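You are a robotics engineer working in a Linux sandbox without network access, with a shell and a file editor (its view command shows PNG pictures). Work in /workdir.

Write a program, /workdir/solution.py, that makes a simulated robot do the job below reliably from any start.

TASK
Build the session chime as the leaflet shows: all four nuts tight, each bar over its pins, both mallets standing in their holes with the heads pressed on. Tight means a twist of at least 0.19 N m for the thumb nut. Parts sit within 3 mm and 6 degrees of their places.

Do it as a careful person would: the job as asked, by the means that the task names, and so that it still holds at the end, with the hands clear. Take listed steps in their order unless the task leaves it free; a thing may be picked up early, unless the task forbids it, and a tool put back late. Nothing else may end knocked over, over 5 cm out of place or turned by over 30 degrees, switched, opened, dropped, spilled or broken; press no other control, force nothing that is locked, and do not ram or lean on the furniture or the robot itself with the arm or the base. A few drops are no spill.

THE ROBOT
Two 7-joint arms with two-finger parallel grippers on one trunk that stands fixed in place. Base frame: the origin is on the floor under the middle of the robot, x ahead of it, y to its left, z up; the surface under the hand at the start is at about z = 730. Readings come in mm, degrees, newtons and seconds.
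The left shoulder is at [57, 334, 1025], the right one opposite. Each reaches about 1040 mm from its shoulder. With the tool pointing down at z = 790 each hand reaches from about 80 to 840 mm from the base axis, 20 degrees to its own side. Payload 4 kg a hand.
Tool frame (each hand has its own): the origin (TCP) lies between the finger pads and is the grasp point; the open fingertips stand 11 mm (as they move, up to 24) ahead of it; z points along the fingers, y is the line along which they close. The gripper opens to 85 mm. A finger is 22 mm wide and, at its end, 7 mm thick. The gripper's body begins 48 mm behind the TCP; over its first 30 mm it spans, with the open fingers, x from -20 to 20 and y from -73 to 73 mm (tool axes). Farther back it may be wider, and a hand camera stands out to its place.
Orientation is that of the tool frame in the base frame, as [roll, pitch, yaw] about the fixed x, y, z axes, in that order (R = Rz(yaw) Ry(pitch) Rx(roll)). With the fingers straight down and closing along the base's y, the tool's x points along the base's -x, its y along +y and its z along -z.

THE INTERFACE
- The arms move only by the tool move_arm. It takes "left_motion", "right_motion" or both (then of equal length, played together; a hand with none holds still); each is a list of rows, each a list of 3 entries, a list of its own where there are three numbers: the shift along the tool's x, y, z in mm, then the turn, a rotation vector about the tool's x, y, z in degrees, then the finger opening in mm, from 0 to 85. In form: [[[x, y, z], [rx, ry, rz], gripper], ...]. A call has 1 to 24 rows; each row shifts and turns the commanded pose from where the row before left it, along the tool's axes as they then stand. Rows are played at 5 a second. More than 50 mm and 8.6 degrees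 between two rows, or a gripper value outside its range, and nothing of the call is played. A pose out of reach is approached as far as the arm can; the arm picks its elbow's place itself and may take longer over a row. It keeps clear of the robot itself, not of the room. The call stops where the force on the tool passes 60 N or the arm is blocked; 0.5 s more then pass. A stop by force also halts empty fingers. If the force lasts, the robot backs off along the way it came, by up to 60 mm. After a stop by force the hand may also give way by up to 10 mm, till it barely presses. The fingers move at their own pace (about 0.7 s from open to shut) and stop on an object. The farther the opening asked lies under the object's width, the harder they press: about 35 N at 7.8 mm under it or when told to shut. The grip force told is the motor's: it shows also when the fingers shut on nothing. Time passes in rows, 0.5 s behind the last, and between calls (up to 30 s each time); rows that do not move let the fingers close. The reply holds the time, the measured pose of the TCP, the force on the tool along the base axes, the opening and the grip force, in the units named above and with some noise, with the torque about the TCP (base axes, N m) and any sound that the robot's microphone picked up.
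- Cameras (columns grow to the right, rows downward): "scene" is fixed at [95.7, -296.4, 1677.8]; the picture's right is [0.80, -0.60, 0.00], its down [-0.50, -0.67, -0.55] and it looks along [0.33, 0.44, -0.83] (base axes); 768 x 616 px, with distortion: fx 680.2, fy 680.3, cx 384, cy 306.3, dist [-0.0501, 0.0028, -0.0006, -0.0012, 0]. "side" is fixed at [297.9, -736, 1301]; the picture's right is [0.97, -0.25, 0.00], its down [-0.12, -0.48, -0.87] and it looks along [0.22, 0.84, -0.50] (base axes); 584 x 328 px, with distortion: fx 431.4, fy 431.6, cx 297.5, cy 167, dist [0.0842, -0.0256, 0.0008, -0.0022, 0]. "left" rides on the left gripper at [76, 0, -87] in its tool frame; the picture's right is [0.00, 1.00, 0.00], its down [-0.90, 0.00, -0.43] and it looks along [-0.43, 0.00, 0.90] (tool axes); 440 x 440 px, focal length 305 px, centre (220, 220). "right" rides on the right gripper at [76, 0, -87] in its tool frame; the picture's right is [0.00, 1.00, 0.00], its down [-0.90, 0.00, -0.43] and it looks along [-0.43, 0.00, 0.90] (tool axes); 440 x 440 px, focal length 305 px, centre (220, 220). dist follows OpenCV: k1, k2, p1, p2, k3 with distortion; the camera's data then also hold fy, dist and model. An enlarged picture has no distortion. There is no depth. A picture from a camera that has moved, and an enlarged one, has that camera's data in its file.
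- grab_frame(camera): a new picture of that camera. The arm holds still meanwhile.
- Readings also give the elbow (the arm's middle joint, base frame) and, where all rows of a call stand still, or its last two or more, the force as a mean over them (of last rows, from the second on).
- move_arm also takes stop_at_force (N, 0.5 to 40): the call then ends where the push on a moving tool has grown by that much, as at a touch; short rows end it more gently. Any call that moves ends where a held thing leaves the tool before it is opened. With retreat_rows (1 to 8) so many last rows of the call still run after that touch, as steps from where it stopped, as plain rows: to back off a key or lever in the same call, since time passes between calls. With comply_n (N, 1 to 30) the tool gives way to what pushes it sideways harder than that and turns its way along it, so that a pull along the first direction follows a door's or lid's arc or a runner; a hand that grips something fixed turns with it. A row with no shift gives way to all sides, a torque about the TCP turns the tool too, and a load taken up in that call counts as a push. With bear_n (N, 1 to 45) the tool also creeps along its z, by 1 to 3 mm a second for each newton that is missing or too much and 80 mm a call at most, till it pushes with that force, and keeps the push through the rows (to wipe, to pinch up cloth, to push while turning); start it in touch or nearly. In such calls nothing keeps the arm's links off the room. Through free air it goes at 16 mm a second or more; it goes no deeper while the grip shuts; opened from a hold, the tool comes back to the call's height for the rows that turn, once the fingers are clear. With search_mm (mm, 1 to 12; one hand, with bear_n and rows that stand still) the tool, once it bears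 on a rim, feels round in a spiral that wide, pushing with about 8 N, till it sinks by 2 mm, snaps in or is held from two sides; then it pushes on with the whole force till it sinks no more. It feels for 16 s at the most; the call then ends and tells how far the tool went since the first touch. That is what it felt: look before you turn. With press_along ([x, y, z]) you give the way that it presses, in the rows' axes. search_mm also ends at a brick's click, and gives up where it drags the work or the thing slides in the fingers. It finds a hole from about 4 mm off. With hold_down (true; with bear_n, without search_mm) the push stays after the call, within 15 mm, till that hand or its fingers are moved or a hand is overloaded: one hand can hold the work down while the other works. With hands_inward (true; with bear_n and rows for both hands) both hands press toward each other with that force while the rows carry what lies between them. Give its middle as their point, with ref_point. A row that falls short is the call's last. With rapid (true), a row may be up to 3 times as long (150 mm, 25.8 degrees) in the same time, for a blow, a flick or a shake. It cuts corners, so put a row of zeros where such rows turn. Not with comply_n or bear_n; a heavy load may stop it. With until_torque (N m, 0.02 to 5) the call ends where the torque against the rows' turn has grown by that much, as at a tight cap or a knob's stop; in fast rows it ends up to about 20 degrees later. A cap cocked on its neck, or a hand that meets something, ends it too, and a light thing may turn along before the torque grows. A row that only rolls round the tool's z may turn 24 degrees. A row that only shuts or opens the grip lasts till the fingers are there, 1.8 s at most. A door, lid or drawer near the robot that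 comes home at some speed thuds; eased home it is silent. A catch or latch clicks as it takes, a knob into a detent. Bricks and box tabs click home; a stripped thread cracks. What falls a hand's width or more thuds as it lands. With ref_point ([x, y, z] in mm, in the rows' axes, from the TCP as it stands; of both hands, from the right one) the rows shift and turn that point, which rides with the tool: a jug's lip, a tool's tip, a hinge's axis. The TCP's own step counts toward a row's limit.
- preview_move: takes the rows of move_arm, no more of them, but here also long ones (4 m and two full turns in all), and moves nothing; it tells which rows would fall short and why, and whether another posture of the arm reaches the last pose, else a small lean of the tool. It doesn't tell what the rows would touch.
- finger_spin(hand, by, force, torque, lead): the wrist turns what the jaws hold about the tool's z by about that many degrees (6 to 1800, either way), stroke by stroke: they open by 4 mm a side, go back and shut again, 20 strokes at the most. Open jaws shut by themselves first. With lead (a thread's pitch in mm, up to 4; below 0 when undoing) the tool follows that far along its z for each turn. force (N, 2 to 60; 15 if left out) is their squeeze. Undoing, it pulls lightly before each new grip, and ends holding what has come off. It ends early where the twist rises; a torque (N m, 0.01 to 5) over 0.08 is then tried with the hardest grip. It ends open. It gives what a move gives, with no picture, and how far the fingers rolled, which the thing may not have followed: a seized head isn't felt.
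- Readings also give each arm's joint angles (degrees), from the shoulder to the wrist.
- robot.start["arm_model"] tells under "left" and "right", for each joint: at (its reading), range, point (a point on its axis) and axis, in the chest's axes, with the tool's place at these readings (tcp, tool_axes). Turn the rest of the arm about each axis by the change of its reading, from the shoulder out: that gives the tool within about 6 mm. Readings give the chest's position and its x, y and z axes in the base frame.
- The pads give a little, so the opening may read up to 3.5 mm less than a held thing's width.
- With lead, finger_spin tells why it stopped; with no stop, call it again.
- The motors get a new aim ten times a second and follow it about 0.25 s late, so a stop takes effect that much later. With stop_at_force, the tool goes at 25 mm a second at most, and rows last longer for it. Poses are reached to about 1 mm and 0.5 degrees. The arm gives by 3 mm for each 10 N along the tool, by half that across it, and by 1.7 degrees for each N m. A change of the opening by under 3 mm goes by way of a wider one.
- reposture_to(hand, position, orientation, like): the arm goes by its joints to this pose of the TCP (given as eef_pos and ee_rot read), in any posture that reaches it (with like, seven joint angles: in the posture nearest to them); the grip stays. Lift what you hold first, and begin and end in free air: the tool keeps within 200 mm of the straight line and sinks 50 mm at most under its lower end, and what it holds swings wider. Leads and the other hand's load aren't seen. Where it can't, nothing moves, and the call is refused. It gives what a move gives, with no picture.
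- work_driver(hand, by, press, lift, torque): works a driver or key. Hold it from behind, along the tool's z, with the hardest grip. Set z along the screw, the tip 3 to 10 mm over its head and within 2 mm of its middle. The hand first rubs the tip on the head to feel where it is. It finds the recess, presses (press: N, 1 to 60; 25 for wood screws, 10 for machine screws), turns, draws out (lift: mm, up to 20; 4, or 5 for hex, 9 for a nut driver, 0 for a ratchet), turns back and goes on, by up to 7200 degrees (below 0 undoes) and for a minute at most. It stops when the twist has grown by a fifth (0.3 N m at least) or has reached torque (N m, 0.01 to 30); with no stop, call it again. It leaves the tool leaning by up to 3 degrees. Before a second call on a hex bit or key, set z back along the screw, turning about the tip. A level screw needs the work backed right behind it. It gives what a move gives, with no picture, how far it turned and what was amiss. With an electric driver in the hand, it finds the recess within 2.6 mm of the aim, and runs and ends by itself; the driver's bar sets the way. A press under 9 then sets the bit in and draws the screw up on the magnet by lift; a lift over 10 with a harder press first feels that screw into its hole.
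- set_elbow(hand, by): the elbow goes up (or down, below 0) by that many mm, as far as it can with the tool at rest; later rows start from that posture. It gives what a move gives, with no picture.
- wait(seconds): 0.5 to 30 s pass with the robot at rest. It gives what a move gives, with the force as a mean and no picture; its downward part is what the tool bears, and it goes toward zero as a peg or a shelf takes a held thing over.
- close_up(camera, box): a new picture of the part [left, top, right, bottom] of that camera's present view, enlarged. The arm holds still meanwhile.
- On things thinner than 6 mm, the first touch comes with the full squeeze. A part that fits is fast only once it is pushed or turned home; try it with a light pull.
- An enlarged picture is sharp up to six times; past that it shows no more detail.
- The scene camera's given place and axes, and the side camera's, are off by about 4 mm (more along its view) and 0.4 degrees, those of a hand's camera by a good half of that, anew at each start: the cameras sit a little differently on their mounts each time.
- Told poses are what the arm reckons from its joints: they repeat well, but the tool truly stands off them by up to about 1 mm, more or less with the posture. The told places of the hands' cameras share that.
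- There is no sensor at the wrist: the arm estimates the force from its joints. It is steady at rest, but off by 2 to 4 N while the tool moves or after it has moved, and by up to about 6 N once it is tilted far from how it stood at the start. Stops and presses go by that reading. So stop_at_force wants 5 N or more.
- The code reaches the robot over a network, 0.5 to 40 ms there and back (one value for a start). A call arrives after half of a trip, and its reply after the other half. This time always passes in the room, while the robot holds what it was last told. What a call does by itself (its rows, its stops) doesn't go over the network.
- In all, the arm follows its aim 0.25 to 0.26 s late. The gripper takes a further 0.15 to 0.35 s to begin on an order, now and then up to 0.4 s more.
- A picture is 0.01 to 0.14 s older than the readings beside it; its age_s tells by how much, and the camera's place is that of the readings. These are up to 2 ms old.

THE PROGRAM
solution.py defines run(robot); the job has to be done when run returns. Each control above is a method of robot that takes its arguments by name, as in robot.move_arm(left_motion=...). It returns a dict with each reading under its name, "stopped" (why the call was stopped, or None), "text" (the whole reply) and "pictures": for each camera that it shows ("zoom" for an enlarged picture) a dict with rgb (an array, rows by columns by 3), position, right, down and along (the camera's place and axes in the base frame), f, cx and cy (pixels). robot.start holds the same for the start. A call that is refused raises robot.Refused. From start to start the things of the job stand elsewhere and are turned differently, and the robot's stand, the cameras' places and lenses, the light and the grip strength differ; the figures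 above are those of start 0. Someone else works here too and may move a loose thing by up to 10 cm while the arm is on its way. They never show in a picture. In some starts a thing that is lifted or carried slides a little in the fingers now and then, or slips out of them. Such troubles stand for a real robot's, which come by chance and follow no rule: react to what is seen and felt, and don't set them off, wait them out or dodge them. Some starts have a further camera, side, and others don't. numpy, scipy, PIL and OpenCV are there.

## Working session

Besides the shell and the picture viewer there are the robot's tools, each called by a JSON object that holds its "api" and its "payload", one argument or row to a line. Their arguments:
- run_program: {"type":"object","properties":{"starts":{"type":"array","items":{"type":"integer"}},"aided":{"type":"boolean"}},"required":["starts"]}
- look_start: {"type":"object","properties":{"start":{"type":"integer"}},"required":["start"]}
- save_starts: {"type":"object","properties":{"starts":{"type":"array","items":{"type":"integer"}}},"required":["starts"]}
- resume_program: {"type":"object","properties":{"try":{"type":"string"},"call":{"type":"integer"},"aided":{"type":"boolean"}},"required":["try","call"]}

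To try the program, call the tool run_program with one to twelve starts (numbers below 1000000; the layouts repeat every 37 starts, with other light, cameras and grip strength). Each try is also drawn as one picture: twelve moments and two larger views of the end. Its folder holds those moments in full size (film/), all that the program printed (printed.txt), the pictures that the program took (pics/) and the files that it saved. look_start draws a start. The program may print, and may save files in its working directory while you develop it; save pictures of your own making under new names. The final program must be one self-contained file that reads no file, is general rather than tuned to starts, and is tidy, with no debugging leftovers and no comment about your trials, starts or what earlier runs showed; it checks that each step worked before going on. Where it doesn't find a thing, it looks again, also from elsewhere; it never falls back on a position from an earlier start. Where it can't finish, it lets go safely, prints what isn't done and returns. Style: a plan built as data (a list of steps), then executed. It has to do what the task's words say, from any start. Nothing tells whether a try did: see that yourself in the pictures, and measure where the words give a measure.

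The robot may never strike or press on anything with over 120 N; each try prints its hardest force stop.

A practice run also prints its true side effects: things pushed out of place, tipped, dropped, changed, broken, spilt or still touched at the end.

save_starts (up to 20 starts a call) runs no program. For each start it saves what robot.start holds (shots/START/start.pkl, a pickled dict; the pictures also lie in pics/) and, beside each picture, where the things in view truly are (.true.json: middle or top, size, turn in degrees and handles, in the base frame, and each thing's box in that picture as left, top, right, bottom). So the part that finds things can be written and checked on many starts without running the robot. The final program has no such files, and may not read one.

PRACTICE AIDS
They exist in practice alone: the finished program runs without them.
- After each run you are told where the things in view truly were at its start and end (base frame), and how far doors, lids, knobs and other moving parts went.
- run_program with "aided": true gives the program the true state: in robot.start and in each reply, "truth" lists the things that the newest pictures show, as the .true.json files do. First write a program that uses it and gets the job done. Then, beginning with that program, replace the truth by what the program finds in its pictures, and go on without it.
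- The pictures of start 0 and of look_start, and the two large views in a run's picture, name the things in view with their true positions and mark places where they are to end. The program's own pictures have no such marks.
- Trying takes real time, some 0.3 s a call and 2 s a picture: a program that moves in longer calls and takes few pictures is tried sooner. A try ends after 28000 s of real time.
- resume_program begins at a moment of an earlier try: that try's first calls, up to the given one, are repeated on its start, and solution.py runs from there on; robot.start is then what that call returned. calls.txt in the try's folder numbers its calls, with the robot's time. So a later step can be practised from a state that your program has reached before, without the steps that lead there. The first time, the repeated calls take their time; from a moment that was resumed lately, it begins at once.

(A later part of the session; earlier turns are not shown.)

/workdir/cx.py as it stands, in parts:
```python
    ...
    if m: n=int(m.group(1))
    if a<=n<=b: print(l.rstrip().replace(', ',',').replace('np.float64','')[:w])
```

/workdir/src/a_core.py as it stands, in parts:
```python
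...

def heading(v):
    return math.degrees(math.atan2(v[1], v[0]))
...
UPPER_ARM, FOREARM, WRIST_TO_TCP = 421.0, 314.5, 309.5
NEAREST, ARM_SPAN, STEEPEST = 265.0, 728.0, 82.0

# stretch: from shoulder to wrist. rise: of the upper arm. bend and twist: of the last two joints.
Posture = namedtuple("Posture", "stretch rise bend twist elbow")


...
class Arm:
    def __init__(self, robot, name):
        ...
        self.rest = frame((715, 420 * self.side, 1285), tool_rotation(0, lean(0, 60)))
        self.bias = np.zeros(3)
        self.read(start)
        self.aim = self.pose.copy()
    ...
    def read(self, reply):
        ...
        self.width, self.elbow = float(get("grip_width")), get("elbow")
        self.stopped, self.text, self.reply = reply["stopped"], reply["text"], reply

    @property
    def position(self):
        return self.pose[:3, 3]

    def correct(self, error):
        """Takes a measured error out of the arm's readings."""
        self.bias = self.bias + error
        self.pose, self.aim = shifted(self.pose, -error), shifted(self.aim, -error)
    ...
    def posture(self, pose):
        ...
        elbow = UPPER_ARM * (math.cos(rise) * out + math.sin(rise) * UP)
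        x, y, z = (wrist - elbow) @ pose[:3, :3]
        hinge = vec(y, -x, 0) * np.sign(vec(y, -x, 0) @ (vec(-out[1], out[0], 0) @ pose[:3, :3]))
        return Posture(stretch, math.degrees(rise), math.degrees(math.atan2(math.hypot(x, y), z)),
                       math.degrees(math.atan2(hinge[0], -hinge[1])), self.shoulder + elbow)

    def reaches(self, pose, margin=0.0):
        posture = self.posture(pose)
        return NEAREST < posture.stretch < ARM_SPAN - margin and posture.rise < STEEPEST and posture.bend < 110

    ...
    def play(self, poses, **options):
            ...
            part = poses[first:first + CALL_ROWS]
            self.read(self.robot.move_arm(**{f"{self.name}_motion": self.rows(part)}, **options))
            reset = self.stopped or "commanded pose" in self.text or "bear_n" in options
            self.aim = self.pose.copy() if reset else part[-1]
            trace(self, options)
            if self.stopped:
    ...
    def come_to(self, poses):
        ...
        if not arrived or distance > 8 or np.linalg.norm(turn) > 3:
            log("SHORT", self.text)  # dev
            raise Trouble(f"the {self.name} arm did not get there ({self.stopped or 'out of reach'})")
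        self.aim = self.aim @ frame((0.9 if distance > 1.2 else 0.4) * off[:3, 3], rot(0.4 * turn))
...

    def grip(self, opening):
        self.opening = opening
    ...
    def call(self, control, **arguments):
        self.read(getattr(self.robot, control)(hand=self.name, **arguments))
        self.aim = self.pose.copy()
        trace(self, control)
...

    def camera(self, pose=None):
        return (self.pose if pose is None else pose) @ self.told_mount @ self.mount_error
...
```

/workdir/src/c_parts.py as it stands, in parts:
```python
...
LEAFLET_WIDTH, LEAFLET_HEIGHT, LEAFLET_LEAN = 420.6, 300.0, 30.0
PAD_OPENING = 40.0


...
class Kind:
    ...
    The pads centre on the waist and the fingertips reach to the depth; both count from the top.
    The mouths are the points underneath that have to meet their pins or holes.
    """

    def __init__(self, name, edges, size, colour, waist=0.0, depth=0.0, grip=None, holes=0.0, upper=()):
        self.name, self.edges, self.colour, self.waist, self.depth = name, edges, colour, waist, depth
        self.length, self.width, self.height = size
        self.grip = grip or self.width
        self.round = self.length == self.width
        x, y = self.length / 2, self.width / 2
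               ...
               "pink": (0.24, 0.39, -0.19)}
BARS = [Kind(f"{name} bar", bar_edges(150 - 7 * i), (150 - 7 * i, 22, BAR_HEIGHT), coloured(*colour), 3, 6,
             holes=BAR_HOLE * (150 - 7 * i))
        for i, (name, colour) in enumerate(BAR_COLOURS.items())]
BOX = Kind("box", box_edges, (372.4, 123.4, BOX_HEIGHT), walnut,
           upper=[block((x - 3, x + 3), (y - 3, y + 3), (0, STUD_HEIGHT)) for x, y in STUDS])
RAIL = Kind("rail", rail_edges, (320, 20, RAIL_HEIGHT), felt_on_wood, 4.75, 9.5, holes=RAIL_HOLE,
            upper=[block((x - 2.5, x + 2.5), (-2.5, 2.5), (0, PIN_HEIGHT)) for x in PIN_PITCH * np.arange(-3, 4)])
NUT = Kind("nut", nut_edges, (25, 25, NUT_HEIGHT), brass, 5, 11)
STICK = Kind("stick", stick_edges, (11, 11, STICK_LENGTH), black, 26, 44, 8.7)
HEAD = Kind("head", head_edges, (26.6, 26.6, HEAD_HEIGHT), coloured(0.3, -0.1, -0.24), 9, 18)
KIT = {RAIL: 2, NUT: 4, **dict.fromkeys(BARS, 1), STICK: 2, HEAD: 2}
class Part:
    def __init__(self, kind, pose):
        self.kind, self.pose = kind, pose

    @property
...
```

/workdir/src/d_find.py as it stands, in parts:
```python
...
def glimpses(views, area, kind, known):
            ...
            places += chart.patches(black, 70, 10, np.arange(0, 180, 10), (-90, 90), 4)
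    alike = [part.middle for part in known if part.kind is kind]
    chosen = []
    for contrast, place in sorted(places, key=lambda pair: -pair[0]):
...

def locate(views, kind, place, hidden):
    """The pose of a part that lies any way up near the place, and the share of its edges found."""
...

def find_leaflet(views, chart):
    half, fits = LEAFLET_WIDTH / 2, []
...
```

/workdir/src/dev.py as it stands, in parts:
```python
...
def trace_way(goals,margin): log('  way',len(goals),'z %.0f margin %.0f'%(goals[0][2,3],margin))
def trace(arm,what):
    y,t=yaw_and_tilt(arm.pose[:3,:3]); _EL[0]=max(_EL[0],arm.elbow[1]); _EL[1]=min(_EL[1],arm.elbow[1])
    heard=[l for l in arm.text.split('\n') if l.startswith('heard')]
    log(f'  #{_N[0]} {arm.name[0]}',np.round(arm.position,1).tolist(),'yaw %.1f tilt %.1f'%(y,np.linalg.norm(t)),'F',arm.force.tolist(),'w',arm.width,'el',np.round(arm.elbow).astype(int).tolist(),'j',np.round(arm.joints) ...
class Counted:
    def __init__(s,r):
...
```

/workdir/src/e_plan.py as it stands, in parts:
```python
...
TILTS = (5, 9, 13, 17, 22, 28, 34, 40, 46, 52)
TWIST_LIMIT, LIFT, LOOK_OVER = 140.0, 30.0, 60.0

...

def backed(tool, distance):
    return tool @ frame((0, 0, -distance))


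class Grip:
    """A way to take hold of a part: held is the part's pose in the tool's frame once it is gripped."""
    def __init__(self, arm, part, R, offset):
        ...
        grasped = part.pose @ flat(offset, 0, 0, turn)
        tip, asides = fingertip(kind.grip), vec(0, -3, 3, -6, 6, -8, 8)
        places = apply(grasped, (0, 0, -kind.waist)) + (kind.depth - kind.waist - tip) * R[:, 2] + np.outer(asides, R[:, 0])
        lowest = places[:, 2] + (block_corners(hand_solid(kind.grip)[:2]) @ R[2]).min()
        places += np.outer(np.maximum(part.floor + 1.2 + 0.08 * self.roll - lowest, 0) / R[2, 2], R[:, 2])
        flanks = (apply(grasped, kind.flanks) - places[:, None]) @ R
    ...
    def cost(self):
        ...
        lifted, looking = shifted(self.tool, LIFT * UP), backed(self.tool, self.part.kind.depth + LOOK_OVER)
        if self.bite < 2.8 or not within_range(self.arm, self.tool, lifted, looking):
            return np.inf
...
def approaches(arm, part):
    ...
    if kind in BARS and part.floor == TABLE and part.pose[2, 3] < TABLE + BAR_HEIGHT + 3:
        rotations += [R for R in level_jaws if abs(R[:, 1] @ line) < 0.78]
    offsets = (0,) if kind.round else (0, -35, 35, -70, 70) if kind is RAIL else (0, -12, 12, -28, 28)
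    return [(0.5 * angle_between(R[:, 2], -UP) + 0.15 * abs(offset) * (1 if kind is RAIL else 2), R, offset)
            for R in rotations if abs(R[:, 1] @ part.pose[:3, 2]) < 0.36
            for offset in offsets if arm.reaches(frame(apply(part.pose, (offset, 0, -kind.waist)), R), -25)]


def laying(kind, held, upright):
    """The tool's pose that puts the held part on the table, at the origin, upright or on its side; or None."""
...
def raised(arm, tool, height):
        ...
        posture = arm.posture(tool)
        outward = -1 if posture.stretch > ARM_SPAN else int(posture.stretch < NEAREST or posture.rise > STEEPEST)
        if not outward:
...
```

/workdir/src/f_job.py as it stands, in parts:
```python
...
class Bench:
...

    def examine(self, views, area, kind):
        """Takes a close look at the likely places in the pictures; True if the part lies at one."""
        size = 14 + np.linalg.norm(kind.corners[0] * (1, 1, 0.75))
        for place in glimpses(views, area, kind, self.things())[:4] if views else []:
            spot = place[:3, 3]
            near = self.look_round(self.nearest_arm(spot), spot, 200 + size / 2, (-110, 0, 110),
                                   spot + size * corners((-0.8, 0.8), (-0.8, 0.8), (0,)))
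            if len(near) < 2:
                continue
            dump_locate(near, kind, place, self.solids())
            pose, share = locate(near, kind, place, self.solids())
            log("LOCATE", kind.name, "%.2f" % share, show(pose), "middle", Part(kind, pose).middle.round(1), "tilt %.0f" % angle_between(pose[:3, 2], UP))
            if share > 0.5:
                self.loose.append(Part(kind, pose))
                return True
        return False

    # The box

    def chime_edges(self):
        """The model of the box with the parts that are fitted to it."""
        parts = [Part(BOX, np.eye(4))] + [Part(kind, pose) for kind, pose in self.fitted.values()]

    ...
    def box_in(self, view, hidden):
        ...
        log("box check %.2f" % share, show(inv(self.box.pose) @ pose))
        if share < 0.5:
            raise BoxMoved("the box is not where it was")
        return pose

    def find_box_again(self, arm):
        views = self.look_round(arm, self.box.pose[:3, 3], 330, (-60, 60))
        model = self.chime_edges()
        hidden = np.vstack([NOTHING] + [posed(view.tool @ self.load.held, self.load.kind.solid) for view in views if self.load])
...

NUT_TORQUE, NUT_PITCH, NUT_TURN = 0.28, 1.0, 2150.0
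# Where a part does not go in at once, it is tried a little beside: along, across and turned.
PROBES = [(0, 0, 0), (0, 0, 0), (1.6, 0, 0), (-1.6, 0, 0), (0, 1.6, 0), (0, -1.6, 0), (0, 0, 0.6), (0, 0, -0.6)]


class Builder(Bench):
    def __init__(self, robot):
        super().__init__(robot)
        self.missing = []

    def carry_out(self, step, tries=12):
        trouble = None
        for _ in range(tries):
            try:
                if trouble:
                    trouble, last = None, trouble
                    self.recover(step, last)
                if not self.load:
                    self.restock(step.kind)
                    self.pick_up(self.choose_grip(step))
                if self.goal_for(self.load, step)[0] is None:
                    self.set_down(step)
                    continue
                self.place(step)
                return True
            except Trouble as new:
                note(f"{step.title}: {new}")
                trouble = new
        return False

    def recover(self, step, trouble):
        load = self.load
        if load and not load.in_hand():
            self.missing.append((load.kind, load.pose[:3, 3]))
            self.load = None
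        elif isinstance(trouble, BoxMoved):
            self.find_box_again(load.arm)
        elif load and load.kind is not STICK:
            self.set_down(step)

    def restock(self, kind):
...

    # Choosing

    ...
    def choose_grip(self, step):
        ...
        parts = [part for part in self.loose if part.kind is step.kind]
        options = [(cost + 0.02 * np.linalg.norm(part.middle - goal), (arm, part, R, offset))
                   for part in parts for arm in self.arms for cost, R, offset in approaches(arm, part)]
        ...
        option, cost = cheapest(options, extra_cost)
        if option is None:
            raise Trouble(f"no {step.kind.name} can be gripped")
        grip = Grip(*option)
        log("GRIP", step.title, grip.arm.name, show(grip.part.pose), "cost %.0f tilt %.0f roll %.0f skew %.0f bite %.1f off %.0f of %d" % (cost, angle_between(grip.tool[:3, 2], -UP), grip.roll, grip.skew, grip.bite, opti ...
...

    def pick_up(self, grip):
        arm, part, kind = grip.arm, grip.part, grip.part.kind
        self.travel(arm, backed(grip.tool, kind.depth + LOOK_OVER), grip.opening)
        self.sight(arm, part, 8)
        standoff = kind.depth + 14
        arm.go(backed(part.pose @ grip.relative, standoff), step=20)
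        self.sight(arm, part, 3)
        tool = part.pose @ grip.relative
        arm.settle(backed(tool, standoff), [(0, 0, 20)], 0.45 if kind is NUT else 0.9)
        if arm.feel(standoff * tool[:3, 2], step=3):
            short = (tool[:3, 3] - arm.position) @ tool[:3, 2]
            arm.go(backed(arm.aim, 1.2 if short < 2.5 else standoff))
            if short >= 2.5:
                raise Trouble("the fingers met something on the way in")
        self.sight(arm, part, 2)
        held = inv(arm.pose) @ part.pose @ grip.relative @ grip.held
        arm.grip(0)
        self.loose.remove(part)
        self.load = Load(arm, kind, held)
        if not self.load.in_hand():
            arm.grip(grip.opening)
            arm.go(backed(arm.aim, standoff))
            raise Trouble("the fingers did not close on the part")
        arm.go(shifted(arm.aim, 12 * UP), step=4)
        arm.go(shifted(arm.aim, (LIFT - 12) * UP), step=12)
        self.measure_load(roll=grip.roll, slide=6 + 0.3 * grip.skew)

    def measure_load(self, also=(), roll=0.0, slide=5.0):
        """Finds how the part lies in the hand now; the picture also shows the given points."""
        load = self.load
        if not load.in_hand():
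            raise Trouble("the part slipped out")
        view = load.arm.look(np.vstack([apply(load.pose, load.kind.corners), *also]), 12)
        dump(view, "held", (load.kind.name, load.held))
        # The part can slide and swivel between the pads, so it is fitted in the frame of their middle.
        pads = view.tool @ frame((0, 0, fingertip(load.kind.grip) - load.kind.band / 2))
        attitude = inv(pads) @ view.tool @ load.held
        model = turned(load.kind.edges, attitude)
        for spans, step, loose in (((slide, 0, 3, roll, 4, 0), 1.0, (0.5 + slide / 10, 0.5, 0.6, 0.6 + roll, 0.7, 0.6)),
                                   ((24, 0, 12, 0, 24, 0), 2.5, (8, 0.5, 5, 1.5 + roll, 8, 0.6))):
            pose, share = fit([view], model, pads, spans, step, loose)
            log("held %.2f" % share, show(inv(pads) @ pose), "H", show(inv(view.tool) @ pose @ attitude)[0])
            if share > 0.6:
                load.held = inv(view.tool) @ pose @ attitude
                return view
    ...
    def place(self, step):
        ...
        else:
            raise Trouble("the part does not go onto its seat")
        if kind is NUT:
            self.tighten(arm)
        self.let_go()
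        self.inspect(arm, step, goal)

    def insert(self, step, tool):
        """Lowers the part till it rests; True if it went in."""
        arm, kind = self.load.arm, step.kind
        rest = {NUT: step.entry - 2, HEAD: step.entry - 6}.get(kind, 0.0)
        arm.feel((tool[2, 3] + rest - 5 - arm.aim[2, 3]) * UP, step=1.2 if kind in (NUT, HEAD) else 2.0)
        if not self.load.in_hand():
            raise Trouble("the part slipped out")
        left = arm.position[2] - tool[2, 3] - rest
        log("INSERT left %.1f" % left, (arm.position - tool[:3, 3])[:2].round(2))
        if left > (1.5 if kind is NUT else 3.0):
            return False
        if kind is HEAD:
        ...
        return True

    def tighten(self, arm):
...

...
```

```bash
cd /workdir
python3 - <<'E'
import re
def sub(f,a,b,n=1):
    s=open('src/'+f).read(); assert s.count(a)>=1,(f,a); open('src/'+f,'w').write(s.replace(a,b) if n==0 else s.replace(a,b,n))
sub('a_core.py','''NEAREST, ARM_SPAN, STEEPEST = 265.0, 728.0, 82.0

# stretch: from shoulder to wrist. rise: of the upper arm. bend and twist: of the last two joints.
Posture = namedtuple("Posture", "stretch rise bend twist elbow")
''','''NEAREST, ARM_SPAN, STEEPEST, STRAIGHTEST = 265.0, 728.0, 82.0, 7.0


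class Posture(namedtuple("Posture", "stretch rise bend twist elbow")):
    """stretch: from shoulder to wrist. rise: of the upper arm. bend and twist: of the last two joints."""

    def cramped(self):
        return self.stretch < NEAREST or self.rise > STEEPEST or self.bend < STRAIGHTEST
''')
sub('a_core.py','''        x, y, z = (wrist - elbow) @ pose[:3, :3]
        hinge = vec(y, -x, 0) * np.sign(vec(y, -x, 0) @ (vec(-out[1], out[0], 0) @ pose[:3, :3]))
        return Posture(stretch, math.degrees(rise), math.degrees(math.atan2(math.hypot(x, y), z)),
                       math.degrees(math.atan2(hinge[0], -hinge[1])), self.shoulder + elbow)
''','''        x, y, z = (wrist - elbow) @ pose[:3, :3]
        inward = vec(-y, x, 0) @ (vec(-out[1], out[0], 0) @ pose[:3, :3]) * -1
        hinge = vec(y, -x, 0) * np.sign(inward)
        return Posture(stretch, math.degrees(rise), math.degrees(math.atan2(inward, z)),
                       math.degrees(math.atan2(hinge[0], -hinge[1])), self.shoulder + elbow)
''')
sub('a_core.py','''        return NEAREST < posture.stretch < ARM_SPAN - margin and posture.rise < STEEPEST and posture.bend < 110''','''        return posture.stretch < ARM_SPAN - margin and posture.bend < 110 and not posture.cramped()''')
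sub('e_plan.py','''int(posture.stretch < NEAREST or posture.rise > STEEPEST)''','''int(posture.cramped())''')
E
cat > t23.py <<'E'
from t19 import *
import re
b=state('014_start17');A={a.name[0]:a for a in b.arms}
for a in b.arms:
  for p in (a.ready,a.rest,frame((494,119,835),tool_rotation(4.7,lean(4.7,34.6))),frame((351,-327*-a.side,757),tool_rotation(40))): print(a.name,np.round(a.posture(p)[:4]))
E
python3 t23.py
```

```text
left [569.  73.  83.  -1.]
left [573.  79.  31. -26.]
left [344.  58.  -4. -40.]
left [291.  57.  10.  40.]
right [572.  72.  83.  -0.]
right [574.  79.  31.  23.]
right [ 515.   45.   21. -100.]
right [295.  56.  11.  38.]
```

```bash
cd /workdir; python3 - <<'E'
def sub(f,a,b,n=1):
    s=open('src/'+f).read(); assert s.count(a)>=1,(f,a); open('src/'+f,'w').write(s.replace(a,b) if n==0 else s.replace(a,b,n))
sub('a_core.py','''        inward = vec(-y, x, 0) @ (vec(-out[1], out[0], 0) @ pose[:3, :3]) * -1
''','''        inward = pose[:3, :3] @ vec(y, -x, 0) @ vec(-out[1], out[0], 0)
''')
sub('a_core.py','''        self.stopped, self.text, self.reply = reply["stopped"], reply["text"], reply
''','''        self.stopped, self.text, self.reply = reply["stopped"], reply["text"], reply
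        self.sounds += "".join(line for line in self.text.splitlines() if line.startswith("heard"))

    def send(self, control, **arguments):
        try:
            self.read(getattr(self.robot, control)(**arguments))
        except self.robot.Refused as refusal:
            raise Trouble(f"{control} was refused: {refusal}") from refusal
''')
sub('a_core.py','''        self.bias = np.zeros(3)
''','''        self.bias, self.sounds = np.zeros(3), ""
''')
sub('a_core.py','''            self.read(self.robot.move_arm(**{f"{self.name}_motion": self.rows(part)}, **options))
            reset = self.stopped or "commanded pose" in self.text or "bear_n" in options
            self.aim = self.pose.copy() if reset else part[-1]
''','''            self.send("move_arm", **{f"{self.name}_motion": self.rows(part)}, **options)
            self.aim = self.pose.copy() if self.stopped or "commanded pose" in self.text else part[-1]
''')
sub('a_core.py','''            log("SHORT", self.text)  # dev
''','''            log("SHORT", show(off), extra(self.text))  # dev
            self.aim = self.pose.copy()
''')
sub('a_core.py','''        self.read(getattr(self.robot, control)(hand=self.name, **arguments))
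''','''        self.send(control, hand=self.name, **arguments)
''')
sub('a_core.py','''    def camera(self, pose=None):''','''    def unwind(self):
        """Brings an arm that has got into an awkward posture back to the usual one."""
        _, shoulder, swivel, _, forearm, wrist, _ = self.joints
        if min(shoulder, wrist) < 0 or max(abs(swivel), abs(forearm)) > 110:
            self.play(self.path(self.aim, frame((*self.position[:2], 1080), self.aim[:3, :3])))
            self.reposture(self.ready)

    def camera(self, pose=None):''')
sub('dev.py','''    heard=[l for l in arm.text.split('\\n') if l.startswith('heard')]
''','''    heard=extra(arm.text) if not arm.stopped else [l for l in arm.text.split('\\n') if l.startswith('heard')]
''')
sub('dev.py','def trace(arm,what):','''def extra(t): return [l for l in t.split('\\n') if not l.startswith(('time_s','left_','right_','chest','right joints','left joints'))]
def trace(arm,what):''')
# kinds: thresholds
sub('c_parts.py','''    The mouths are the points underneath that have to meet their pins or holes.
    """

    def __init__(self, name, edges, size, colour, waist=0.0, depth=0.0, grip=None, holes=0.0, upper=()):
        self.name, self.edges, self.colour, self.waist, self.depth = name, edges, colour, waist, depth
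''','''    The mouths are the points underneath that have to meet their pins or holes.
    It counts as seen where the share of its edges that a picture shows is at least sure.
    """

    def __init__(self, name, edges, size, colour, sure, waist=0.0, depth=0.0, grip=None, holes=0.0, upper=()):
        self.name, self.edges, self.colour, self.sure = name, edges, colour, sure
        self.waist, self.depth = waist, depth
''')
sub('c_parts.py','coloured(*colour), 3, 6,','coloured(*colour), 0.6, 3, 6,')
sub('c_parts.py','BOX_HEIGHT), walnut,','BOX_HEIGHT), walnut, 0.3,')
sub('c_parts.py','felt_on_wood, 4.75','felt_on_wood, 0.62, 4.75')
sub('c_parts.py','brass, 5, 11)','brass, 0.5, 5, 11)')
sub('c_parts.py','black, 26, 44','black, 0.5, 26, 44')
sub('c_parts.py','-0.24), 9, 18)','-0.24), 0.33, 9, 18)')
sub('c_parts.py','''    def __init__(self, kind, pose):
        self.kind, self.pose = kind, pose
''','''    def __init__(self, kind, pose, strayed=False):
        self.kind, self.pose, self.strayed = kind, pose, strayed
''')
sub('e_plan.py','part.floor + 1.2 + 0.08 * self.roll - lowest','part.floor + 1.2 - lowest')
sub('e_plan.py','''        rotations += [R for R in level_jaws if abs(R[:, 1] @ line) < 0.78]
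    offsets = (0,) if kind.round else (0, -35, 35, -70, 70) if kind is RAIL else (0, -12, 12, -28, 28)
    return [(0.5 * angle_between(R[:, 2], -UP) + 0.15 * abs(offset) * (1 if kind is RAIL else 2), R, offset)
            for R in rotations if abs(R[:, 1] @ part.pose[:3, 2]) < 0.36
            for offset in offsets if arm.reaches(frame(apply(part.pose, (offset, 0, -kind.waist)), R), -25)]
''','''        rotations += [R @ rot((0, 0, skew)) for R in rotations for skew in (-40, -20, 20, 40)]
        rotations += [R for R in level_jaws if abs(R[:, 1] @ line) < 0.78]
    offsets = (0,) if kind.round else (0, -35, 35, -70, 70) if kind is RAIL else (0, -12, 12, -26, 26, -40, 40)
    tilts = angle_between(np.array(rotations)[:, :, 2], -UP)
    return [(0.5 * tilt + abs(offset) * (0.15 if kind is RAIL else 0.3), R, offset)
            for R, tilt in zip(rotations, tilts)
            if abs(R[:, 1] @ part.pose[:3, 2]) < 0.36 and arm.reaches(frame(part.middle, R), -25 - offsets[-1])
            for offset in offsets]
''')
s=open('src/f_job.py').read()
head=s[:s.index('NUT_TORQUE, NUT_PITCH')]
body=s[s.index('    # Choosing'):]
new='''NUT_TORQUE, NUT_PITCH, NUT_TURN = 0.28, 1.0, 2150.0
TRIES = 12
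# Where a part does not go in at once, it is tried a little beside: along, across and turned.
PROBES = [(0, 0, 0), (0, 0, 0), (1.6, 0, 0), (-1.6, 0, 0), (0, 1.6, 0), (0, -1.6, 0), (0, 0, 0.6), (0, 0, -0.6)]


class Builder(Bench):
    def __init__(self, robot):
        super().__init__(robot)
        self.missing = []

    def carry_out(self, step):
        """Works at the step till its part is seen in its place; False if that does not come about."""
        trouble = None
        for _ in range(TRIES):
            try:
                if trouble:
                    trouble, last = None, trouble
                    self.recover(step, last)
                if step.title not in self.fitted:
                    if not self.load:
                        self.restock(step.kind)
                        self.pick_up(self.choose_grip(step))
                    if self.goal_for(self.load, step)[0] is None:
                        self.set_down(step)
                        continue
                    self.place(step)
                self.inspect(step)
                return True
            except Trouble as new:
                note(f"{step.title}: {new}")
                trouble = new
        return False

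    def recover(self, step, trouble):
        load = self.load
        if load and not load.in_hand():
            self.missing.append((load.kind, load.pose[:3, 3]))
            self.load = None
        for arm in self.arms:
            arm.unwind()
        if isinstance(trouble, BoxMoved):
            self.find_box_again(load.arm)
        elif self.load and load.kind is not STICK:
            self.set_down(step)

    def restock(self, kind):
        """Looks for the parts that were lost, and for one of this kind if none is known."""
        if not self.missing and all(part.kind is not kind for part in self.loose):
            self.missing.append((kind, self.box.pose[:3, 3]))
        while self.missing:
            self.search(*self.missing.pop())

'''
open('src/f_job.py','w').write(head+new+body)
sub('f_job.py','''(cost + 0.02 * np.linalg.norm(part.middle - goal), (arm, part, R, offset))''','''(cost + 0.02 * np.linalg.norm(part.middle - goal) - 100 * part.strayed, (arm, part, R, offset))''')
sub('f_job.py','''        if share < 0.5:
            self.loose.remove(part)
            self.missing.append((part.kind, part.middle))
            arm.go(backed(arm.aim, part.kind.depth + 10))
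            raise Trouble(f"the {part.kind.name} is not where it was")
        part.pose = pose
''','''        if share < part.kind.sure * (0.7 if part.strayed else 1):
            raise Trouble(f"the {part.kind.name} is not where it was")
        part.pose = pose
''')
s=open('src/f_job.py').read()
a=s.index('    def pick_up(self, grip):');b=s.index('    def measure_load')
s=s[:a]+'''    def pick_up(self, grip):
        arm, part, kind = grip.arm, grip.part, grip.part.kind
        self.travel(arm, backed(grip.tool, kind.depth + LOOK_OVER), grip.opening)
        try:
            self.grasp(grip)
        except Trouble:
            self.load = None
            self.missing.append((kind, part.middle))
            arm.grip(grip.opening)
            arm.go(backed(arm.aim, kind.depth + 14))
            raise
        finally:
            self.loose.remove(part)
        arm.go(shifted(arm.aim, (LIFT - 12) * UP), step=12)
        self.measure_load(roll=grip.roll, slide=6 + 0.3 * grip.skew)

    def grasp(self, grip):
        """Closes in on the part under the hand camera's eye, grips it and lifts it free."""
        arm, part, kind = grip.arm, grip.part, grip.part.kind
        self.sight(arm, part, 8)
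        standoff = kind.depth + 14
        arm.go(backed(part.pose @ grip.relative, standoff), step=20)
        self.sight(arm, part, 3)
        tool = part.pose @ grip.relative
        arm.settle(backed(tool, standoff), [(0, 0, 20)], 0.45 if kind is NUT else 0.9)
        short = lambda: (tool[:3, 3] - arm.position) @ tool[:3, 2]
        for _ in range(3):
            if short() > 0.7 and arm.feel(short() * tool[:3, 2], step=3):
                if short() > 2.5:
                    raise Trouble("the fingers met something on the way in")
                arm.go(backed(arm.aim, 1.2))
                break
        self.sight(arm, part, 2)
        self.load = Load(arm, kind, inv(arm.pose) @ part.pose @ grip.relative @ grip.held)
        arm.grip(0)
        if not self.load.in_hand():
            raise Trouble("the fingers did not close on the part")
        if arm.feel(12 * UP, 20, step=4):
            raise Trouble("the part did not come up")

'''+s[b:]
s=s.replace('''            if share > 0.6:
                load.held =''','''            if share > load.kind.sure:
                load.held =''')
s=s.replace('''        if share < 0.5:
            raise BoxMoved("the box is not''','''        if share < BOX.sure:
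            raise BoxMoved("the box is not''')
s=s.replace('''        if share < 0.5:
            raise BoxMoved("the stick is not''','''        if share < STICK.sure:
            raise BoxMoved("the stick is not''')
a=s.index('''        else:
            raise Trouble("the part does not go onto its seat")''');b=s.index('def run(robot)')
s=s[:a]+'''        else:
            raise Trouble("the part does not go onto its seat")
        if kind is NUT:
            self.tighten(arm)
        home = kind is not HEAD or self.press(arm, 14) or self.press(arm, 18)
        self.fitted[step.title] = kind, inv(self.box.pose) @ goal
        self.let_go()
        if not home:
            self.press_on_top(arm, goal)

    def insert(self, step, tool):
        """Lowers the part till it rests; True if it went in."""
        arm, kind = self.load.arm, step.kind
        rest = {NUT: step.entry - 2, HEAD: step.entry - 6}.get(kind, 0.0)
        arm.sounds = ""
        arm.feel((tool[2, 3] + rest - 5 - arm.aim[2, 3]) * UP, step=1.2 if kind in (NUT, HEAD) else 2.0)
        if not self.load.in_hand():
            raise Trouble("the part slipped out")
        left = arm.position[2] - tool[2, 3] - rest
        log("INSERT left %.1f" % left, (arm.position - tool[:3, 3])[:2].round(2))
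        return left < (1.5 if kind is NUT else 3.0)

    def press(self, arm, force, depth=8.0):
        """Pushes a head down its stick; True if it has snapped on. The arm itself gives way as well."""
        distance = depth + 0.7 * force
        arm.feel(-distance * UP, force, step=distance / 20)
        log("PRESS", force, arm.sounds)
        return "snap" in arm.sounds

    def press_on_top(self, arm, head):
        """Pushes the head home with the tips of the shut fingers."""
        tips = block_corners(posed(frame(R=arm.aim[:3, :3]), hand_solid(0)[:2])).reshape(-1, 3)
        lowest = tips[tips[:, 2] < tips[:, 2].min() + 2].mean(0)
        arm.go(frame(head[:3, 3] + 14 * UP - lowest, arm.aim[:3, :3]), opening=0, step=10)
        self.press(arm, 28, 16)
        arm.go(backed(arm.aim, LOOK_OVER), opening=45)

    def tighten(self, arm):
        """Runs the nut down till the twist has risen, or else takes it off again."""
        turned, stop = 0.0, None
        while not stop and turned < 2 * NUT_TURN:
            arm.call("finger_spin", by=900, force=20, torque=NUT_TORQUE, lead=NUT_PITCH)
            turned, stop = turned + abs(arm.reply["fingers rolled"]), arm.stopped
        log("SPIN", turned, stop)
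        arm.opening = arm.width
        if stop and turned > 0.7 * NUT_TURN:
            return
        for _ in range(3):
            arm.call("finger_spin", by=-900, force=30, lead=-NUT_PITCH)
            if self.load.in_hand():
                break
        arm.grip(0)
        arm.feel(15 * UP, 15)
        raise Trouble("the nut did not run down its stud")

    # Checking

    def seated(self, title, views):
        """Whether the pictures show the step's part in its place."""
        kind, seat = self.fitted[title]
        goal = self.box.pose @ seat
        pose, share = fit(views, kind.edges, goal, (3, 3, 3 if kind.round else 0, 0, 0, 0), 1.0,
                          (2, 2, 2, 1.5, 1.5, 0 if kind.round else 1), self.solids())
        off = (inv(goal) @ pose)[:3, 3]
        log("PLACED", title, len(views), "%.2f" % share, show(inv(goal) @ pose))
        return share > kind.sure and np.hypot(*off[:2]) < (4 if kind is HEAD else 3) and off[2] < (6 if kind is STICK else 3)

    def inspect(self, step):
        """Checks that the part sits in its place, from more sides if the first look leaves a doubt."""
        goal = self.box.pose @ step.seat
        points = apply(goal, step.kind.corners)
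        arm = min(self.arms, key=lambda arm: np.linalg.norm(arm.position - goal[:3, 3]))
        view = arm.look(points, 10)
        dump(view, "placed", (step.kind.name, goal))
        if self.seated(step.title, [view]):
            return
        if not self.seated(step.title, self.look_round(arm, goal[:3, 3], 190, (-90, 0, 90), points)):
            del self.fitted[step.title]
            self.missing.append((step.kind, goal[:3, 3]))
            raise Trouble("the part does not sit in its place")


'''+s[b:]
open('src/f_job.py','w').write(s)
E
cat > src/x_fast.py <<'E'

_full = Builder.tighten
_DONE=[0]
def _short(self, arm):
    if not _DONE[0]:
        _DONE[0]=1
        _full(self, arm)
        arm.grip(0); m0=arm.moment[2]; y0=yaw_and_tilt(arm.pose[:3,:3])[0]; out=[]
        g=arm.reply[arm.name+'_grasp_force']
        dump(arm.look(apply(arm.pose,[(0,0,15)]),16),'tq')
        for k in range(10):
            a=arm.aim@flat(0,0,0,1.0 if k<6 else 4.0); arm.play([a,a])
            out.append((round(float(wrap(y0-yaw_and_tilt(arm.pose[:3,:3])[0])),1),round(float(arm.moment[2]-m0),2)))
            if abs(out[-1][1])>0.5: break
        dump(arm.look(apply(arm.pose,[(0,0,15)]),16),'tq')
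        log('TORQUE grip',g,out); return
    arm.call("finger_spin", by=120, force=20, torque=NUT_TORQUE, lead=NUT_PITCH)
    arm.opening = arm.width
Builder.tighten = _short
_seated=Builder.seated
def _s(self,title,views):
    kind,seat=self.fitted[title]
    if kind is NUT and title[-1]!='1' and seat[2,3]<28: self.fitted[title]=kind,shifted(seat,5.7*UP)
    return _seated(self,title,views)
Builder.seated=_s
TRIES=6
def run(robot):
    robot = Counted(robot)
    builder = Builder(robot)
    for arm in builder.arms:
        arm.reposture(arm.ready)
    builder.survey()
    for step in make_plan(builder.box.pose):
        if not builder.carry_out(step):
            note("not done:", step.title)
            builder.missing = []
            if step.kind in (RAIL,) or builder.load: break
    finish(builder)
    for arm in builder.arms:
        builder.park(arm)
E
./mk x_fast; python3 - <<'E'
import sys;sys.path.insert(0,'/workdir')
from t19 import *
b=state('014_start7')
for step in make_plan(b.box.pose):
    t=time.time()
    if step.kind is BARS[-1]: g=b.choose_grip(step);print(time.time()-t,b.goal_for(Load(g.arm,step.kind,g.held),step)[1])
    if step.kind not in (STICK,HEAD,BARS[-1]): b.fitted[step.title]=step.kind,step.seat
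E
```

```text
Traceback (most recent call last):
  File "<stdin>", line 6, in <module>
  File "lib", line 1595, in choose_grip
t18.Trouble: no pink bar can be gripped
```

```bash
cd /workdir; cat > t21.py <<'E'
from t19 import *
import collections
b=state('014_start7');part=[p for p in b.loose if p.kind is BARS[-1]][0];print(show(part.pose))
C=collections.Counter();best=[];arm=b.arms[0];O=b.obstacles(arm,part);t=time.time()
A=approaches(arm,part);print(len(A),time.time()-t)
for c,R,o in A:
    g=Grip(arm,part,R,o)
    if g.cost()==np.inf: C['cost']+=1;continue
    r=room(g.tool,g.opening,O)
    y,tl=yaw_and_tilt(R)
    best.append((round(r,1),round(c),round(g.cost()),o,round(y),round(np.linalg.norm(tl)),round(heading(R[:,2])),round(g.skew),round(g.roll),len(best),g))
best.sort(key=lambda x:x[:-1])
for x in best[-6:]:
    g=x[-1];print(x[:-2],[round(gap(posed(g.tool,h[None]),O),1) for h in hand_solid(g.opening)],b.detour(g))
print(C,time.time()-t)
for o in O:
    if gap(posed(g.tool,hand_solid(g.opening)),o[None])<3: print(o[:6].round())
E
python3 t21.py | sed 's/np.float64//g'
```

```text
([867.9, 178.8, 736.0], [0.0, -0.0, 173.9])
3430 0.07565760612487793
((-5.5), 25, 17, 26, -31, 34, -31, 25, 0) [40.0, (19.4), 40.0, (15.9), 40.0, (4.8), (-3.7), (10.2), (5.3), (-5.5), 40.0] 45
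((-4.8), 17, 26, 0, -51, 34, -51, 45, 0) [40.0, (16.8), 40.0, (16.2), 40.0, (12.1), (11.9), (21.9), (-3.3), (-4.8), 40.0] 45
((-4.1), 29, 17, 40, -31, 34, -31, 25, 0) [40.0, (20.8), 40.0, (17.3), 40.0, (6.2), (-2.4), (11.6), (6.6), (-4.1), 40.0] 45
((-3.6), 21, 27, 12, -51, 34, -51, 45, 0) [40.0, (18.0), 40.0, (17.4), 40.0, (13.3), (13.1), (23.1), (-2.1), (-3.6), 40.0] 45
((-2.3), 25, 27, 26, -51, 34, -51, 45, 0) [40.0, (19.3), 40.0, (18.7), 40.0, (14.6), (14.4), (24.4), (-0.8), (-2.3), 40.0] 45
((-0.9), 29, 27, 40, -51, 34, -51, 45, 0) [40.0, (20.7), 40.0, (20.1), 40.0, (16.0), (15.9), (25.8), (0.6), (-0.9), 40.0] 45
Counter({'cost': 3240}) 0.6803474426269531
[848. -82. 863.   2. 210. 150.]
```

View /workdir/shots/7/pics/000_scene.png

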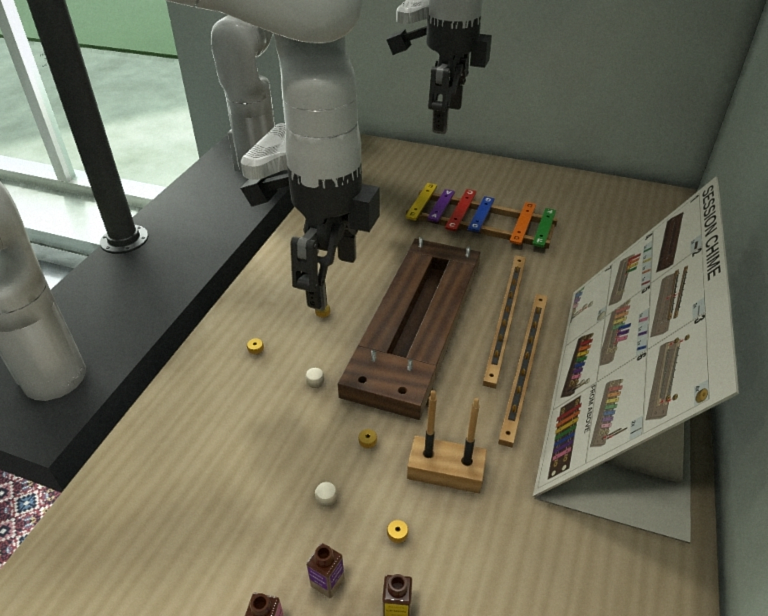

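```bash
cd /workdir; grep -h "GRIP pink" runs/014_start*/log.txt | cut -c1-170; sed -i 's/vec(0, -3, 3, -6, 6, -8, 8)/vec(0, -3, 3, -6, 6, -8, 8, -10, 10, -12, 12)/' src/e_plan.py; cat > t24.py <<'E'
from t19 import *
import json
for s in range(20):
    T={}
    for f in glob.glob(f'/workdir/shots/{s}/pics/*.true.json'):
        d=json.load(open(f));d=d if isinstance(d,list) else d.get('things',d)
        for t in d:
            if 'pink' in t['name']: T[f.split('_')[-1][:4]]=(np.round(t['centre'][:2]).tolist(),round(t['yaw']))
    print(s,list(T.values())[:1],list(T),end=' | ')
print()
rng=np.random.default_rng(1)
b=state('014_start7');b.loose=[p for p in b.loose if p.kind is BARS[-1]];part=b.loose[0]
plan=make_plan(b.box.pose);step=plan[12]
for st in plan[:12]: b.fitted[st.title]=st.kind,st.seat
import t18;t18.log=lambda *a:0
for x,y in((830,190),(870,180),(870,215),(920,200),(950,250),(1000,300),(1000,410),(900,330)):
    row=[]
    for yaw in range(0,180,20):
        part.pose=flat(x,y,736,yaw)
        if gap(part.solid,b.fixtures[:2],60)<30: row.append('   -  ');continue
        try: g=b.choose_grip(step);row.append('%2.0f/%2.0f '%(angle_between(g.tool[:3,2],-UP),g.skew))
        except Trouble: row.append(' NONE ')
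    print(x,y,''.join(row))
E
python3 t24.py
```

```text
GRIP pink bar left ([345.9, 302.6, 735.9], [-0.0, -0.0, 81.5]) cost 14 tilt 0 roll 0 skew 0 bite 4.6 off 0 of 2936
GRIP pink bar left ([946.9, 246.6, 736.0], [-0.0, -0.0, 50.5]) cost 55 tilt 34 roll 0 skew 36 bite 3.1 off 0 of 74
GRIP pink bar left ([486.2, 167.7, 736.2], [0.0, -0.0, 122.0]) cost 8 tilt 0 roll 0 skew 0 bite 5.0 off 0 of 3695
GRIP pink bar left ([827.8, 328.9, 736.2], [-0.0, -0.0, 127.0]) cost 38 tilt 17 roll 0 skew 13 bite 4.1 off 0 of 748
0 [([551.0, 104.0], 151)] ['side', 'scen', 'righ', 'left'] | 1 [([345.0, 303.0], 172)] ['side', 'scen', 'righ', 'left'] | 2 [([470.0, 145.0], 140)] ['side', 'scen', 'righ', 'left'] | 3 [([1001.0, 412.0], -22)] ['side', 'scen', 'righ', 'left'] | 4 [([486.0, 168.0], -148)] ['side', 'scen', 'righ', 'left'] | 5 [([827.0, 329.0], -143)] ['side', 'scen', 'righ', 'left'] | 6 [([367.0, 99.0], 72)] ['side', 'scen', 'righ', 'left'] | 7 [([869.0, 180.0], 84)] ['side', 'scen', 'righ', 'left'] | 8 [([841.0, 376.0], 152)] ['side', 'scen', 'righ', 'left'] | 9 [([910.0, 291.0], -151)] ['side', 'scen', 'righ', 'left'] | 10 [([809.0, 288.0], -31)] ['side', 'scen', 'righ', 'left'] | 11 [([479.0, 131.0], -110)] ['side', 'scen', 'righ', 'left'] | 12 [([564.0, 281.0], -26)] ['side', 'scen', 'righ', 'left'] | 13 [([666.0, 362.0], 3)] ['side', 'scen', 'righ', 'left'] | 14 [([358.0, 142.0], -68)] ['side', 'scen', 'righ', 'left'] | 15 [([633.0, 322.0], -14)] ['side', 'scen', 'righ', 'left'] | 16 [([558.0, 352.0], 7)] ['side', 'scen', 'righ', 'left'] | 17 [([946.0, 246.0], 141)] ['side', 'scen', 'righ', 'left'] | 18 [([727.0, 275.0], -1)] ['side', 'scen', 'righ', 'left'] | 19 [([697.0, 311.0], 19)] ['side', 'scen', 'righ', 'left'] | 
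830 190 17/ 0 34/51    -     -     -     -     -     -  17/ 0 
870 180 40/51    -     -     -     -     -     -     -     -  
870 215 22/ 0 22/28 22/48 22/48 46/32 28/32 28/12 28/ 0 22/ 0 
920 200 34/ 9 34/29    -     -     -     -     -     -  34/ 0 
950 250 34/ 0 40/ 5 40/25 40/45  NONE 52/35 40/35 40/15 34/ 0 
1000 300 46/ 0 46/22 46/42 46/42  NONE  NONE 52/38 46/38 46/ 0 
1000 410  NONE  NONE  NONE  NONE  NONE  NONE  NONE  NONE  NONE 
900 330 28/ 0 28/ 0 28/20 28/40 34/40 34/40 28/40 28/20 28/ 0 
```

```bash
cd /workdir; python3 - <<'E'
def sub(f,a,b,n=1):
    s=open('src/'+f).read(); assert s.count(a)>=1,(f,a); open('src/'+f,'w').write(s.replace(a,b) if n==0 else s.replace(a,b,n))
sub('e_plan.py','''if self.bite < 2.8 or not''','''if self.bite < 2.8 or self.skew > 41 or not''')
sub('e_plan.py','''def laying(kind''','''def hookings(arm, part):
    """Ways to set the shut fingertips down behind a part and pull: each is a cost, the tool's pose and the pull.

    A bar is pulled by one end, so that it turns to point at the arm.
    """
    kind, azimuth, hand = part.kind, arm.azimuth(part.middle), hand_solid(0)
    offsets = 0.28 * kind.length * vec(-1, 1) if kind in BARS else [0]
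    for offset, aside, tilt in itertools.product(offsets, (0, -20, 20, -40, 40, -70, 70), (0, *TILTS, 58)):
        toward, point = azimuth + aside, apply(part.pose, (offset, 0, -kind.height / 2))
        R = tool_rotation(toward, lean(toward, tilt))
        tool = frame(vec(*point[:2], part.floor + 1.5) - lowest_tip(R), R)
        while gap(posed(tool, hand), part.solid) < 5:
            tool = shifted(tool, 3 * direction(toward))
        pull = -PULL * direction(toward)
        if within_range(arm, tool, backed(tool, LOOK_OVER), shifted(tool, pull)):
            yield 0.5 * tilt + 0.4 * abs(aside) + (point - part.middle) @ direction(azimuth), tool, pull


def lowest_tip(R):
    """The lowest point of the shut fingers, from the TCP."""
    tips = block_corners(posed(frame(R=R), hand_solid(0)[:2])).reshape(-1, 3)
    return tips[tips[:, 2] < tips[:, 2].min() + 0.5].mean(0)


def laying(kind''')
sub('e_plan.py','TWIST_LIMIT, LIFT, LOOK_OVER = 140.0, 30.0, 60.0','TWIST_LIMIT, LIFT, LOOK_OVER, PULL = 140.0, 30.0, 60.0, 55.0')
sub('f_job.py','''        tips = block_corners(posed(frame(R=arm.aim[:3, :3]), hand_solid(0)[:2])).reshape(-1, 3)
        lowest = tips[tips[:, 2] < tips[:, 2].min() + 2].mean(0)
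        arm.go(frame(head[:3, 3] + 14 * UP - lowest, arm.aim[:3, :3]), opening=0, step=10)
''','''        R = arm.aim[:3, :3]
        arm.go(frame(head[:3, 3] + 14 * UP - lowest_tip(R), R), opening=0, step=10)
''')
sub('f_job.py','''        short = lambda: (tool[:3, 3] - arm.position) @ tool[:3, 2]
        for _ in range(3):
            if short() > 0.7 and arm.feel(short() * tool[:3, 2], step=3):
                if short() > 2.5:
                    raise Trouble("the fingers met something on the way in")
                arm.go(backed(arm.aim, 1.2))
                break
''','''        arm.close_in(tool)
''')
sub('a_core.py','''    def grip(self, opening):''','''    def close_in(self, goal):
        """Advances along the tool's axis to the goal's depth, or to just short of a touch near it."""
        short = lambda: (goal[:3, 3] - self.position) @ goal[:3, 2]
        for _ in range(3):
            if short() > 0.7 and self.feel(short() * goal[:3, 2], step=3):
                if short() > 2.5:
                    raise Trouble("the fingers met something on the way in")
                self.go(backed(self.aim, 1.2))
                return

    def grip(self, opening):''')
sub('e_plan.py','''def backed(tool, distance):
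    return tool @ frame((0, 0, -distance))


''','')
sub('a_core.py','''def heading(v):''','''def backed(tool, distance):
    return tool @ frame((0, 0, -distance))


def heading(v):''')
sub('f_job.py','''        if option is None:
            raise Trouble(f"no {step.kind.name} can be gripped")
''','''        if option is None:
            return None
''')
sub('f_job.py','''                        self.restock(step.kind)
                        self.pick_up(self.choose_grip(step))
''','''                        self.fetch(step)
''')
sub('f_job.py','''    def restock(self, kind):''','''    def fetch(self, step):
        self.restock(step.kind)
        grip = self.choose_grip(step)
        if grip is None:
            self.pull_nearer(step.kind)
            raise Trouble(f"the {step.kind.name} had to be pulled into reach")
        self.pick_up(grip)

    def restock(self, kind):''')
sub('f_job.py','''    def pick_up(self, grip):''','''    def pull_nearer(self, kind):
        """Drags a part that cannot be gripped where it lies a little way over the table."""
        options = [(cost, (arm, part, tool, pull)) for part in self.loose if part.kind is kind
                   for arm in self.arms for cost, tool, pull in hookings(arm, part)]

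        def extra_cost(option, _):
            arm, part, tool, pull = option
            obstacles, dragged = self.obstacles(arm, part), posed(shifted(part.pose, pull / 2), kind.solid)
            return (crowding(min(room(shifted(tool, share * pull), 0, obstacles) for share in (0, 0.5, 1)), 2)
                    + 2 * max(0, 10 - gap(dragged, obstacles)))

        option, _ = cheapest(options, extra_cost)
        if option is None:
            raise Trouble(f"no {kind.name} can be reached")
        arm, part, tool, pull = option
        log("PULL", kind.name, arm.name, show(part.pose), "tilt %.0f" % angle_between(tool[:3, 2], -UP), pull.round())
        self.travel(arm, backed(tool, LOOK_OVER), 0)
        self.loose.remove(part)
        self.missing.append((kind, part.middle + pull / 2))
        try:
            arm.close_in(tool)
            arm.feel(pull, 12, step=4)
        finally:
            arm.go(shifted(arm.aim, LIFT * UP), step=10)

    def pick_up(self, grip):''')
# search: plausibility, best of several
s=open('src/f_job.py').read()
a=s.index('    def examine(');b=s.index('    # The box')
s=s[:a]+'''    def examine(self, views, area, kind):
        """Takes a close look at the likely places in the pictures; True if the part lies at one."""
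        size = 14 + np.linalg.norm(kind.corners[0] * (1, 1, 0.75))
        best, most = None, kind.sure
        for place in glimpses(views, area, kind, self.things())[:5] if views else []:
            spot = place[:3, 3]
            near = self.look_round(self.nearest_arm(spot), spot, 200 + size / 2, (-110, 0, 110),
                                   spot + size * corners((-0.8, 0.8), (-0.8, 0.8), (0,)))
            if len(near) < 2:
                continue
            dump_locate(near, kind, place, self.solids())
            part, share = locate(near, kind, place, self.solids())
            log("LOCATE", kind.name, "%.2f" % share, show(part.pose), "middle", part.middle.round(1), "tilt %.0f" % angle_between(part.pose[:3, 2], UP))
            if share > most:
                best, most = part, share
            if most > kind.sure + 0.15:
                break
        if best:
            self.loose.append(best)
        return best is not None

'''+s[b:]
open('src/f_job.py','w').write(s)
s=open('src/d_find.py').read()
a=s.index('def locate(');b=s.index('def find_leaflet')
s=s[:a]+'''def locate(views, kind, place, solids):
    """The part as it lies, any way up, near the place; and the share of its edges found."""
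    (poses, spans), fits = attitudes(kind), []
    step = 2 if kind in (NUT, HEAD) else 3
    for attitude in poses:
        model = turned(kind.edges, attitude)
        level = sweep(views, model, place, spans, step, solids)
        level, share = refine(views, model, level, (5, 5, 5, 15, 15, 15), 1.5 * step, solids)
        fits.append((level @ attitude, share))
    found = []
    for pose, _ in sorted(fits, key=lambda fit: -fit[1])[:4]:
        pose, share = refine(views, kind.edges, pose, (2, 2, 2, 5, 5, 0 if kind.round else 2), 1.5, solids)
        part = Part(kind, pose, strayed=True)
        if kind in (NUT, HEAD) and abs(pose[2, 2]) > 0.985:
            stand = frame(part.middle, rot((0, 0 if pose[2, 2] > 0 else 180, 0))) @ frame((0, 0, kind.height / 2))
            part.pose, share = refine(views, kind.edges, stand, (2, 2, 2, 0, 0, 0), 1.5, solids)
        found.append((part, share * lies_free(part, solids)))
    return max(found, key=lambda fit: fit[1])


def lies_free(part, solids):
    """Whether the part rests on something and does not stick in it."""
    core = posed(part.pose, block(*np.c_[part.kind.corners[0], part.kind.corners[-1]] * 0.4 + vec(0, 0, -0.3 * part.kind.height)[:, None]))
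    return gap(part.solid, np.vstack([solids, TABLE_TOP])) < 4 and gap(core, TABLE_TOP) > -1


'''+s[b:]
s=s.replace('''    alike = [part.middle for part in known if part.kind is kind]
''','''    alike = [part.middle for part in known if part.kind is kind or kind.round and part.kind.round]
''')
open('src/d_find.py','w').write(s)
E
grep -n "TABLE_TOP =" src/*; python3 - <<'E'
import sys;sys.path.insert(0,'/workdir')
from t19 import *
v=view(state('014_start3'),sorted(glob.glob('/workdir/runs/014_start3/v*_round.pkl'))[0]);b=state('014_start3')
V=[view(b,f) for f in sorted(glob.glob('/workdir/runs/014_start3/v*_round.pkl'))[:8]]
mont([rect for rect in [__import__('dv').rect(v,b.box.pose,-190,190,-70,70,2,0,1.8) for v in V[4:8]]],2,'/workdir/v/a.png')
E
```

```text
src/e_plan.py:5:TABLE_TOP = block((150, 1300), (-1000, 1000), (TABLE - 40, TABLE))
```

```bash
cd /workdir; python3 - <<'E'
s=open('src/d_find.py').read()
a=s.index('def lies_free(');b=s.index('def find_leaflet')
s=s[:a]+'''def lies_free(part, solids):
    """Whether the part rests on something and does not stick in it."""
    solids, core = np.vstack([solids, TABLE_TOP]), part.solid[:1]
    core[:, 3:6] *= 0.3
    return gap(part.solid, solids) < 5 and gap(core, solids) > -1


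'''+s[b:]
open('src/d_find.py','w').write(s)
t='TABLE_TOP = block((150, 1300), (-1000, 1000), (TABLE - 40, TABLE))\n'
s=open('src/e_plan.py').read().replace(t,'');open('src/e_plan.py','w').write(s)
s=open('src/c_parts.py').read().replace('PAD_OPENING = 40.0\n','PAD_OPENING = 40.0\n'+t);open('src/c_parts.py','w').write(s)
E
./mk x_fast; cat > t25.py <<'E'
from t19 import *
import t18
def L(*a):
    if a[0]=='PULL': print(*a); raise KeyboardInterrupt
t18.log=L
for run,poses in(('014_start3',[None]),('014_start7',[None,flat(950,250,736,85),flat(1000,300,736,90)])):
  for P in poses:
    b=state(run);b.loose=[p for p in b.loose if p.kind is BARS[-1]];part=b.loose[0]
    if P is not None: part.pose=P
    plan=make_plan(b.box.pose);step=plan[12]
    for st in plan[:12]: b.fitted[st.title]=st.kind,st.seat
    t=time.time();g=b.choose_grip(step);print(run,show(part.pose),g and (g.skew,g.bite,angle_between(g.tool[:3,2],-UP)))
    try: b.pull_nearer(step.kind)
    except KeyboardInterrupt: pass
    except Trouble as e: print(e)
    print(time.time()-t)
E
python3 t25.py
```

```text
014_start3 ([1000.8, 411.4, 735.9], [-0.0, 0.0, 68.5]) None
no pink bar can be reached
0.5673661231994629
014_start7 ([867.9, 178.8, 736.0], [0.0, -0.0, 173.9]) None
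no pink bar can be reached
1.3593103885650635
014_start7 ([950.0, 250.0, 736.0], [0.0, 0.0, 85.0]) None
PULL pink bar left ([950.0, 250.0, 736.0], [0.0, 0.0, 85.0]) tilt 40 [-55.   5.  -0.]
0.5715506076812744
014_start7 ([1000.0, 300.0, 736.0], [0.0, 0.0, 90.0]) None
no pink bar can be reached
0.5513033866882324
```

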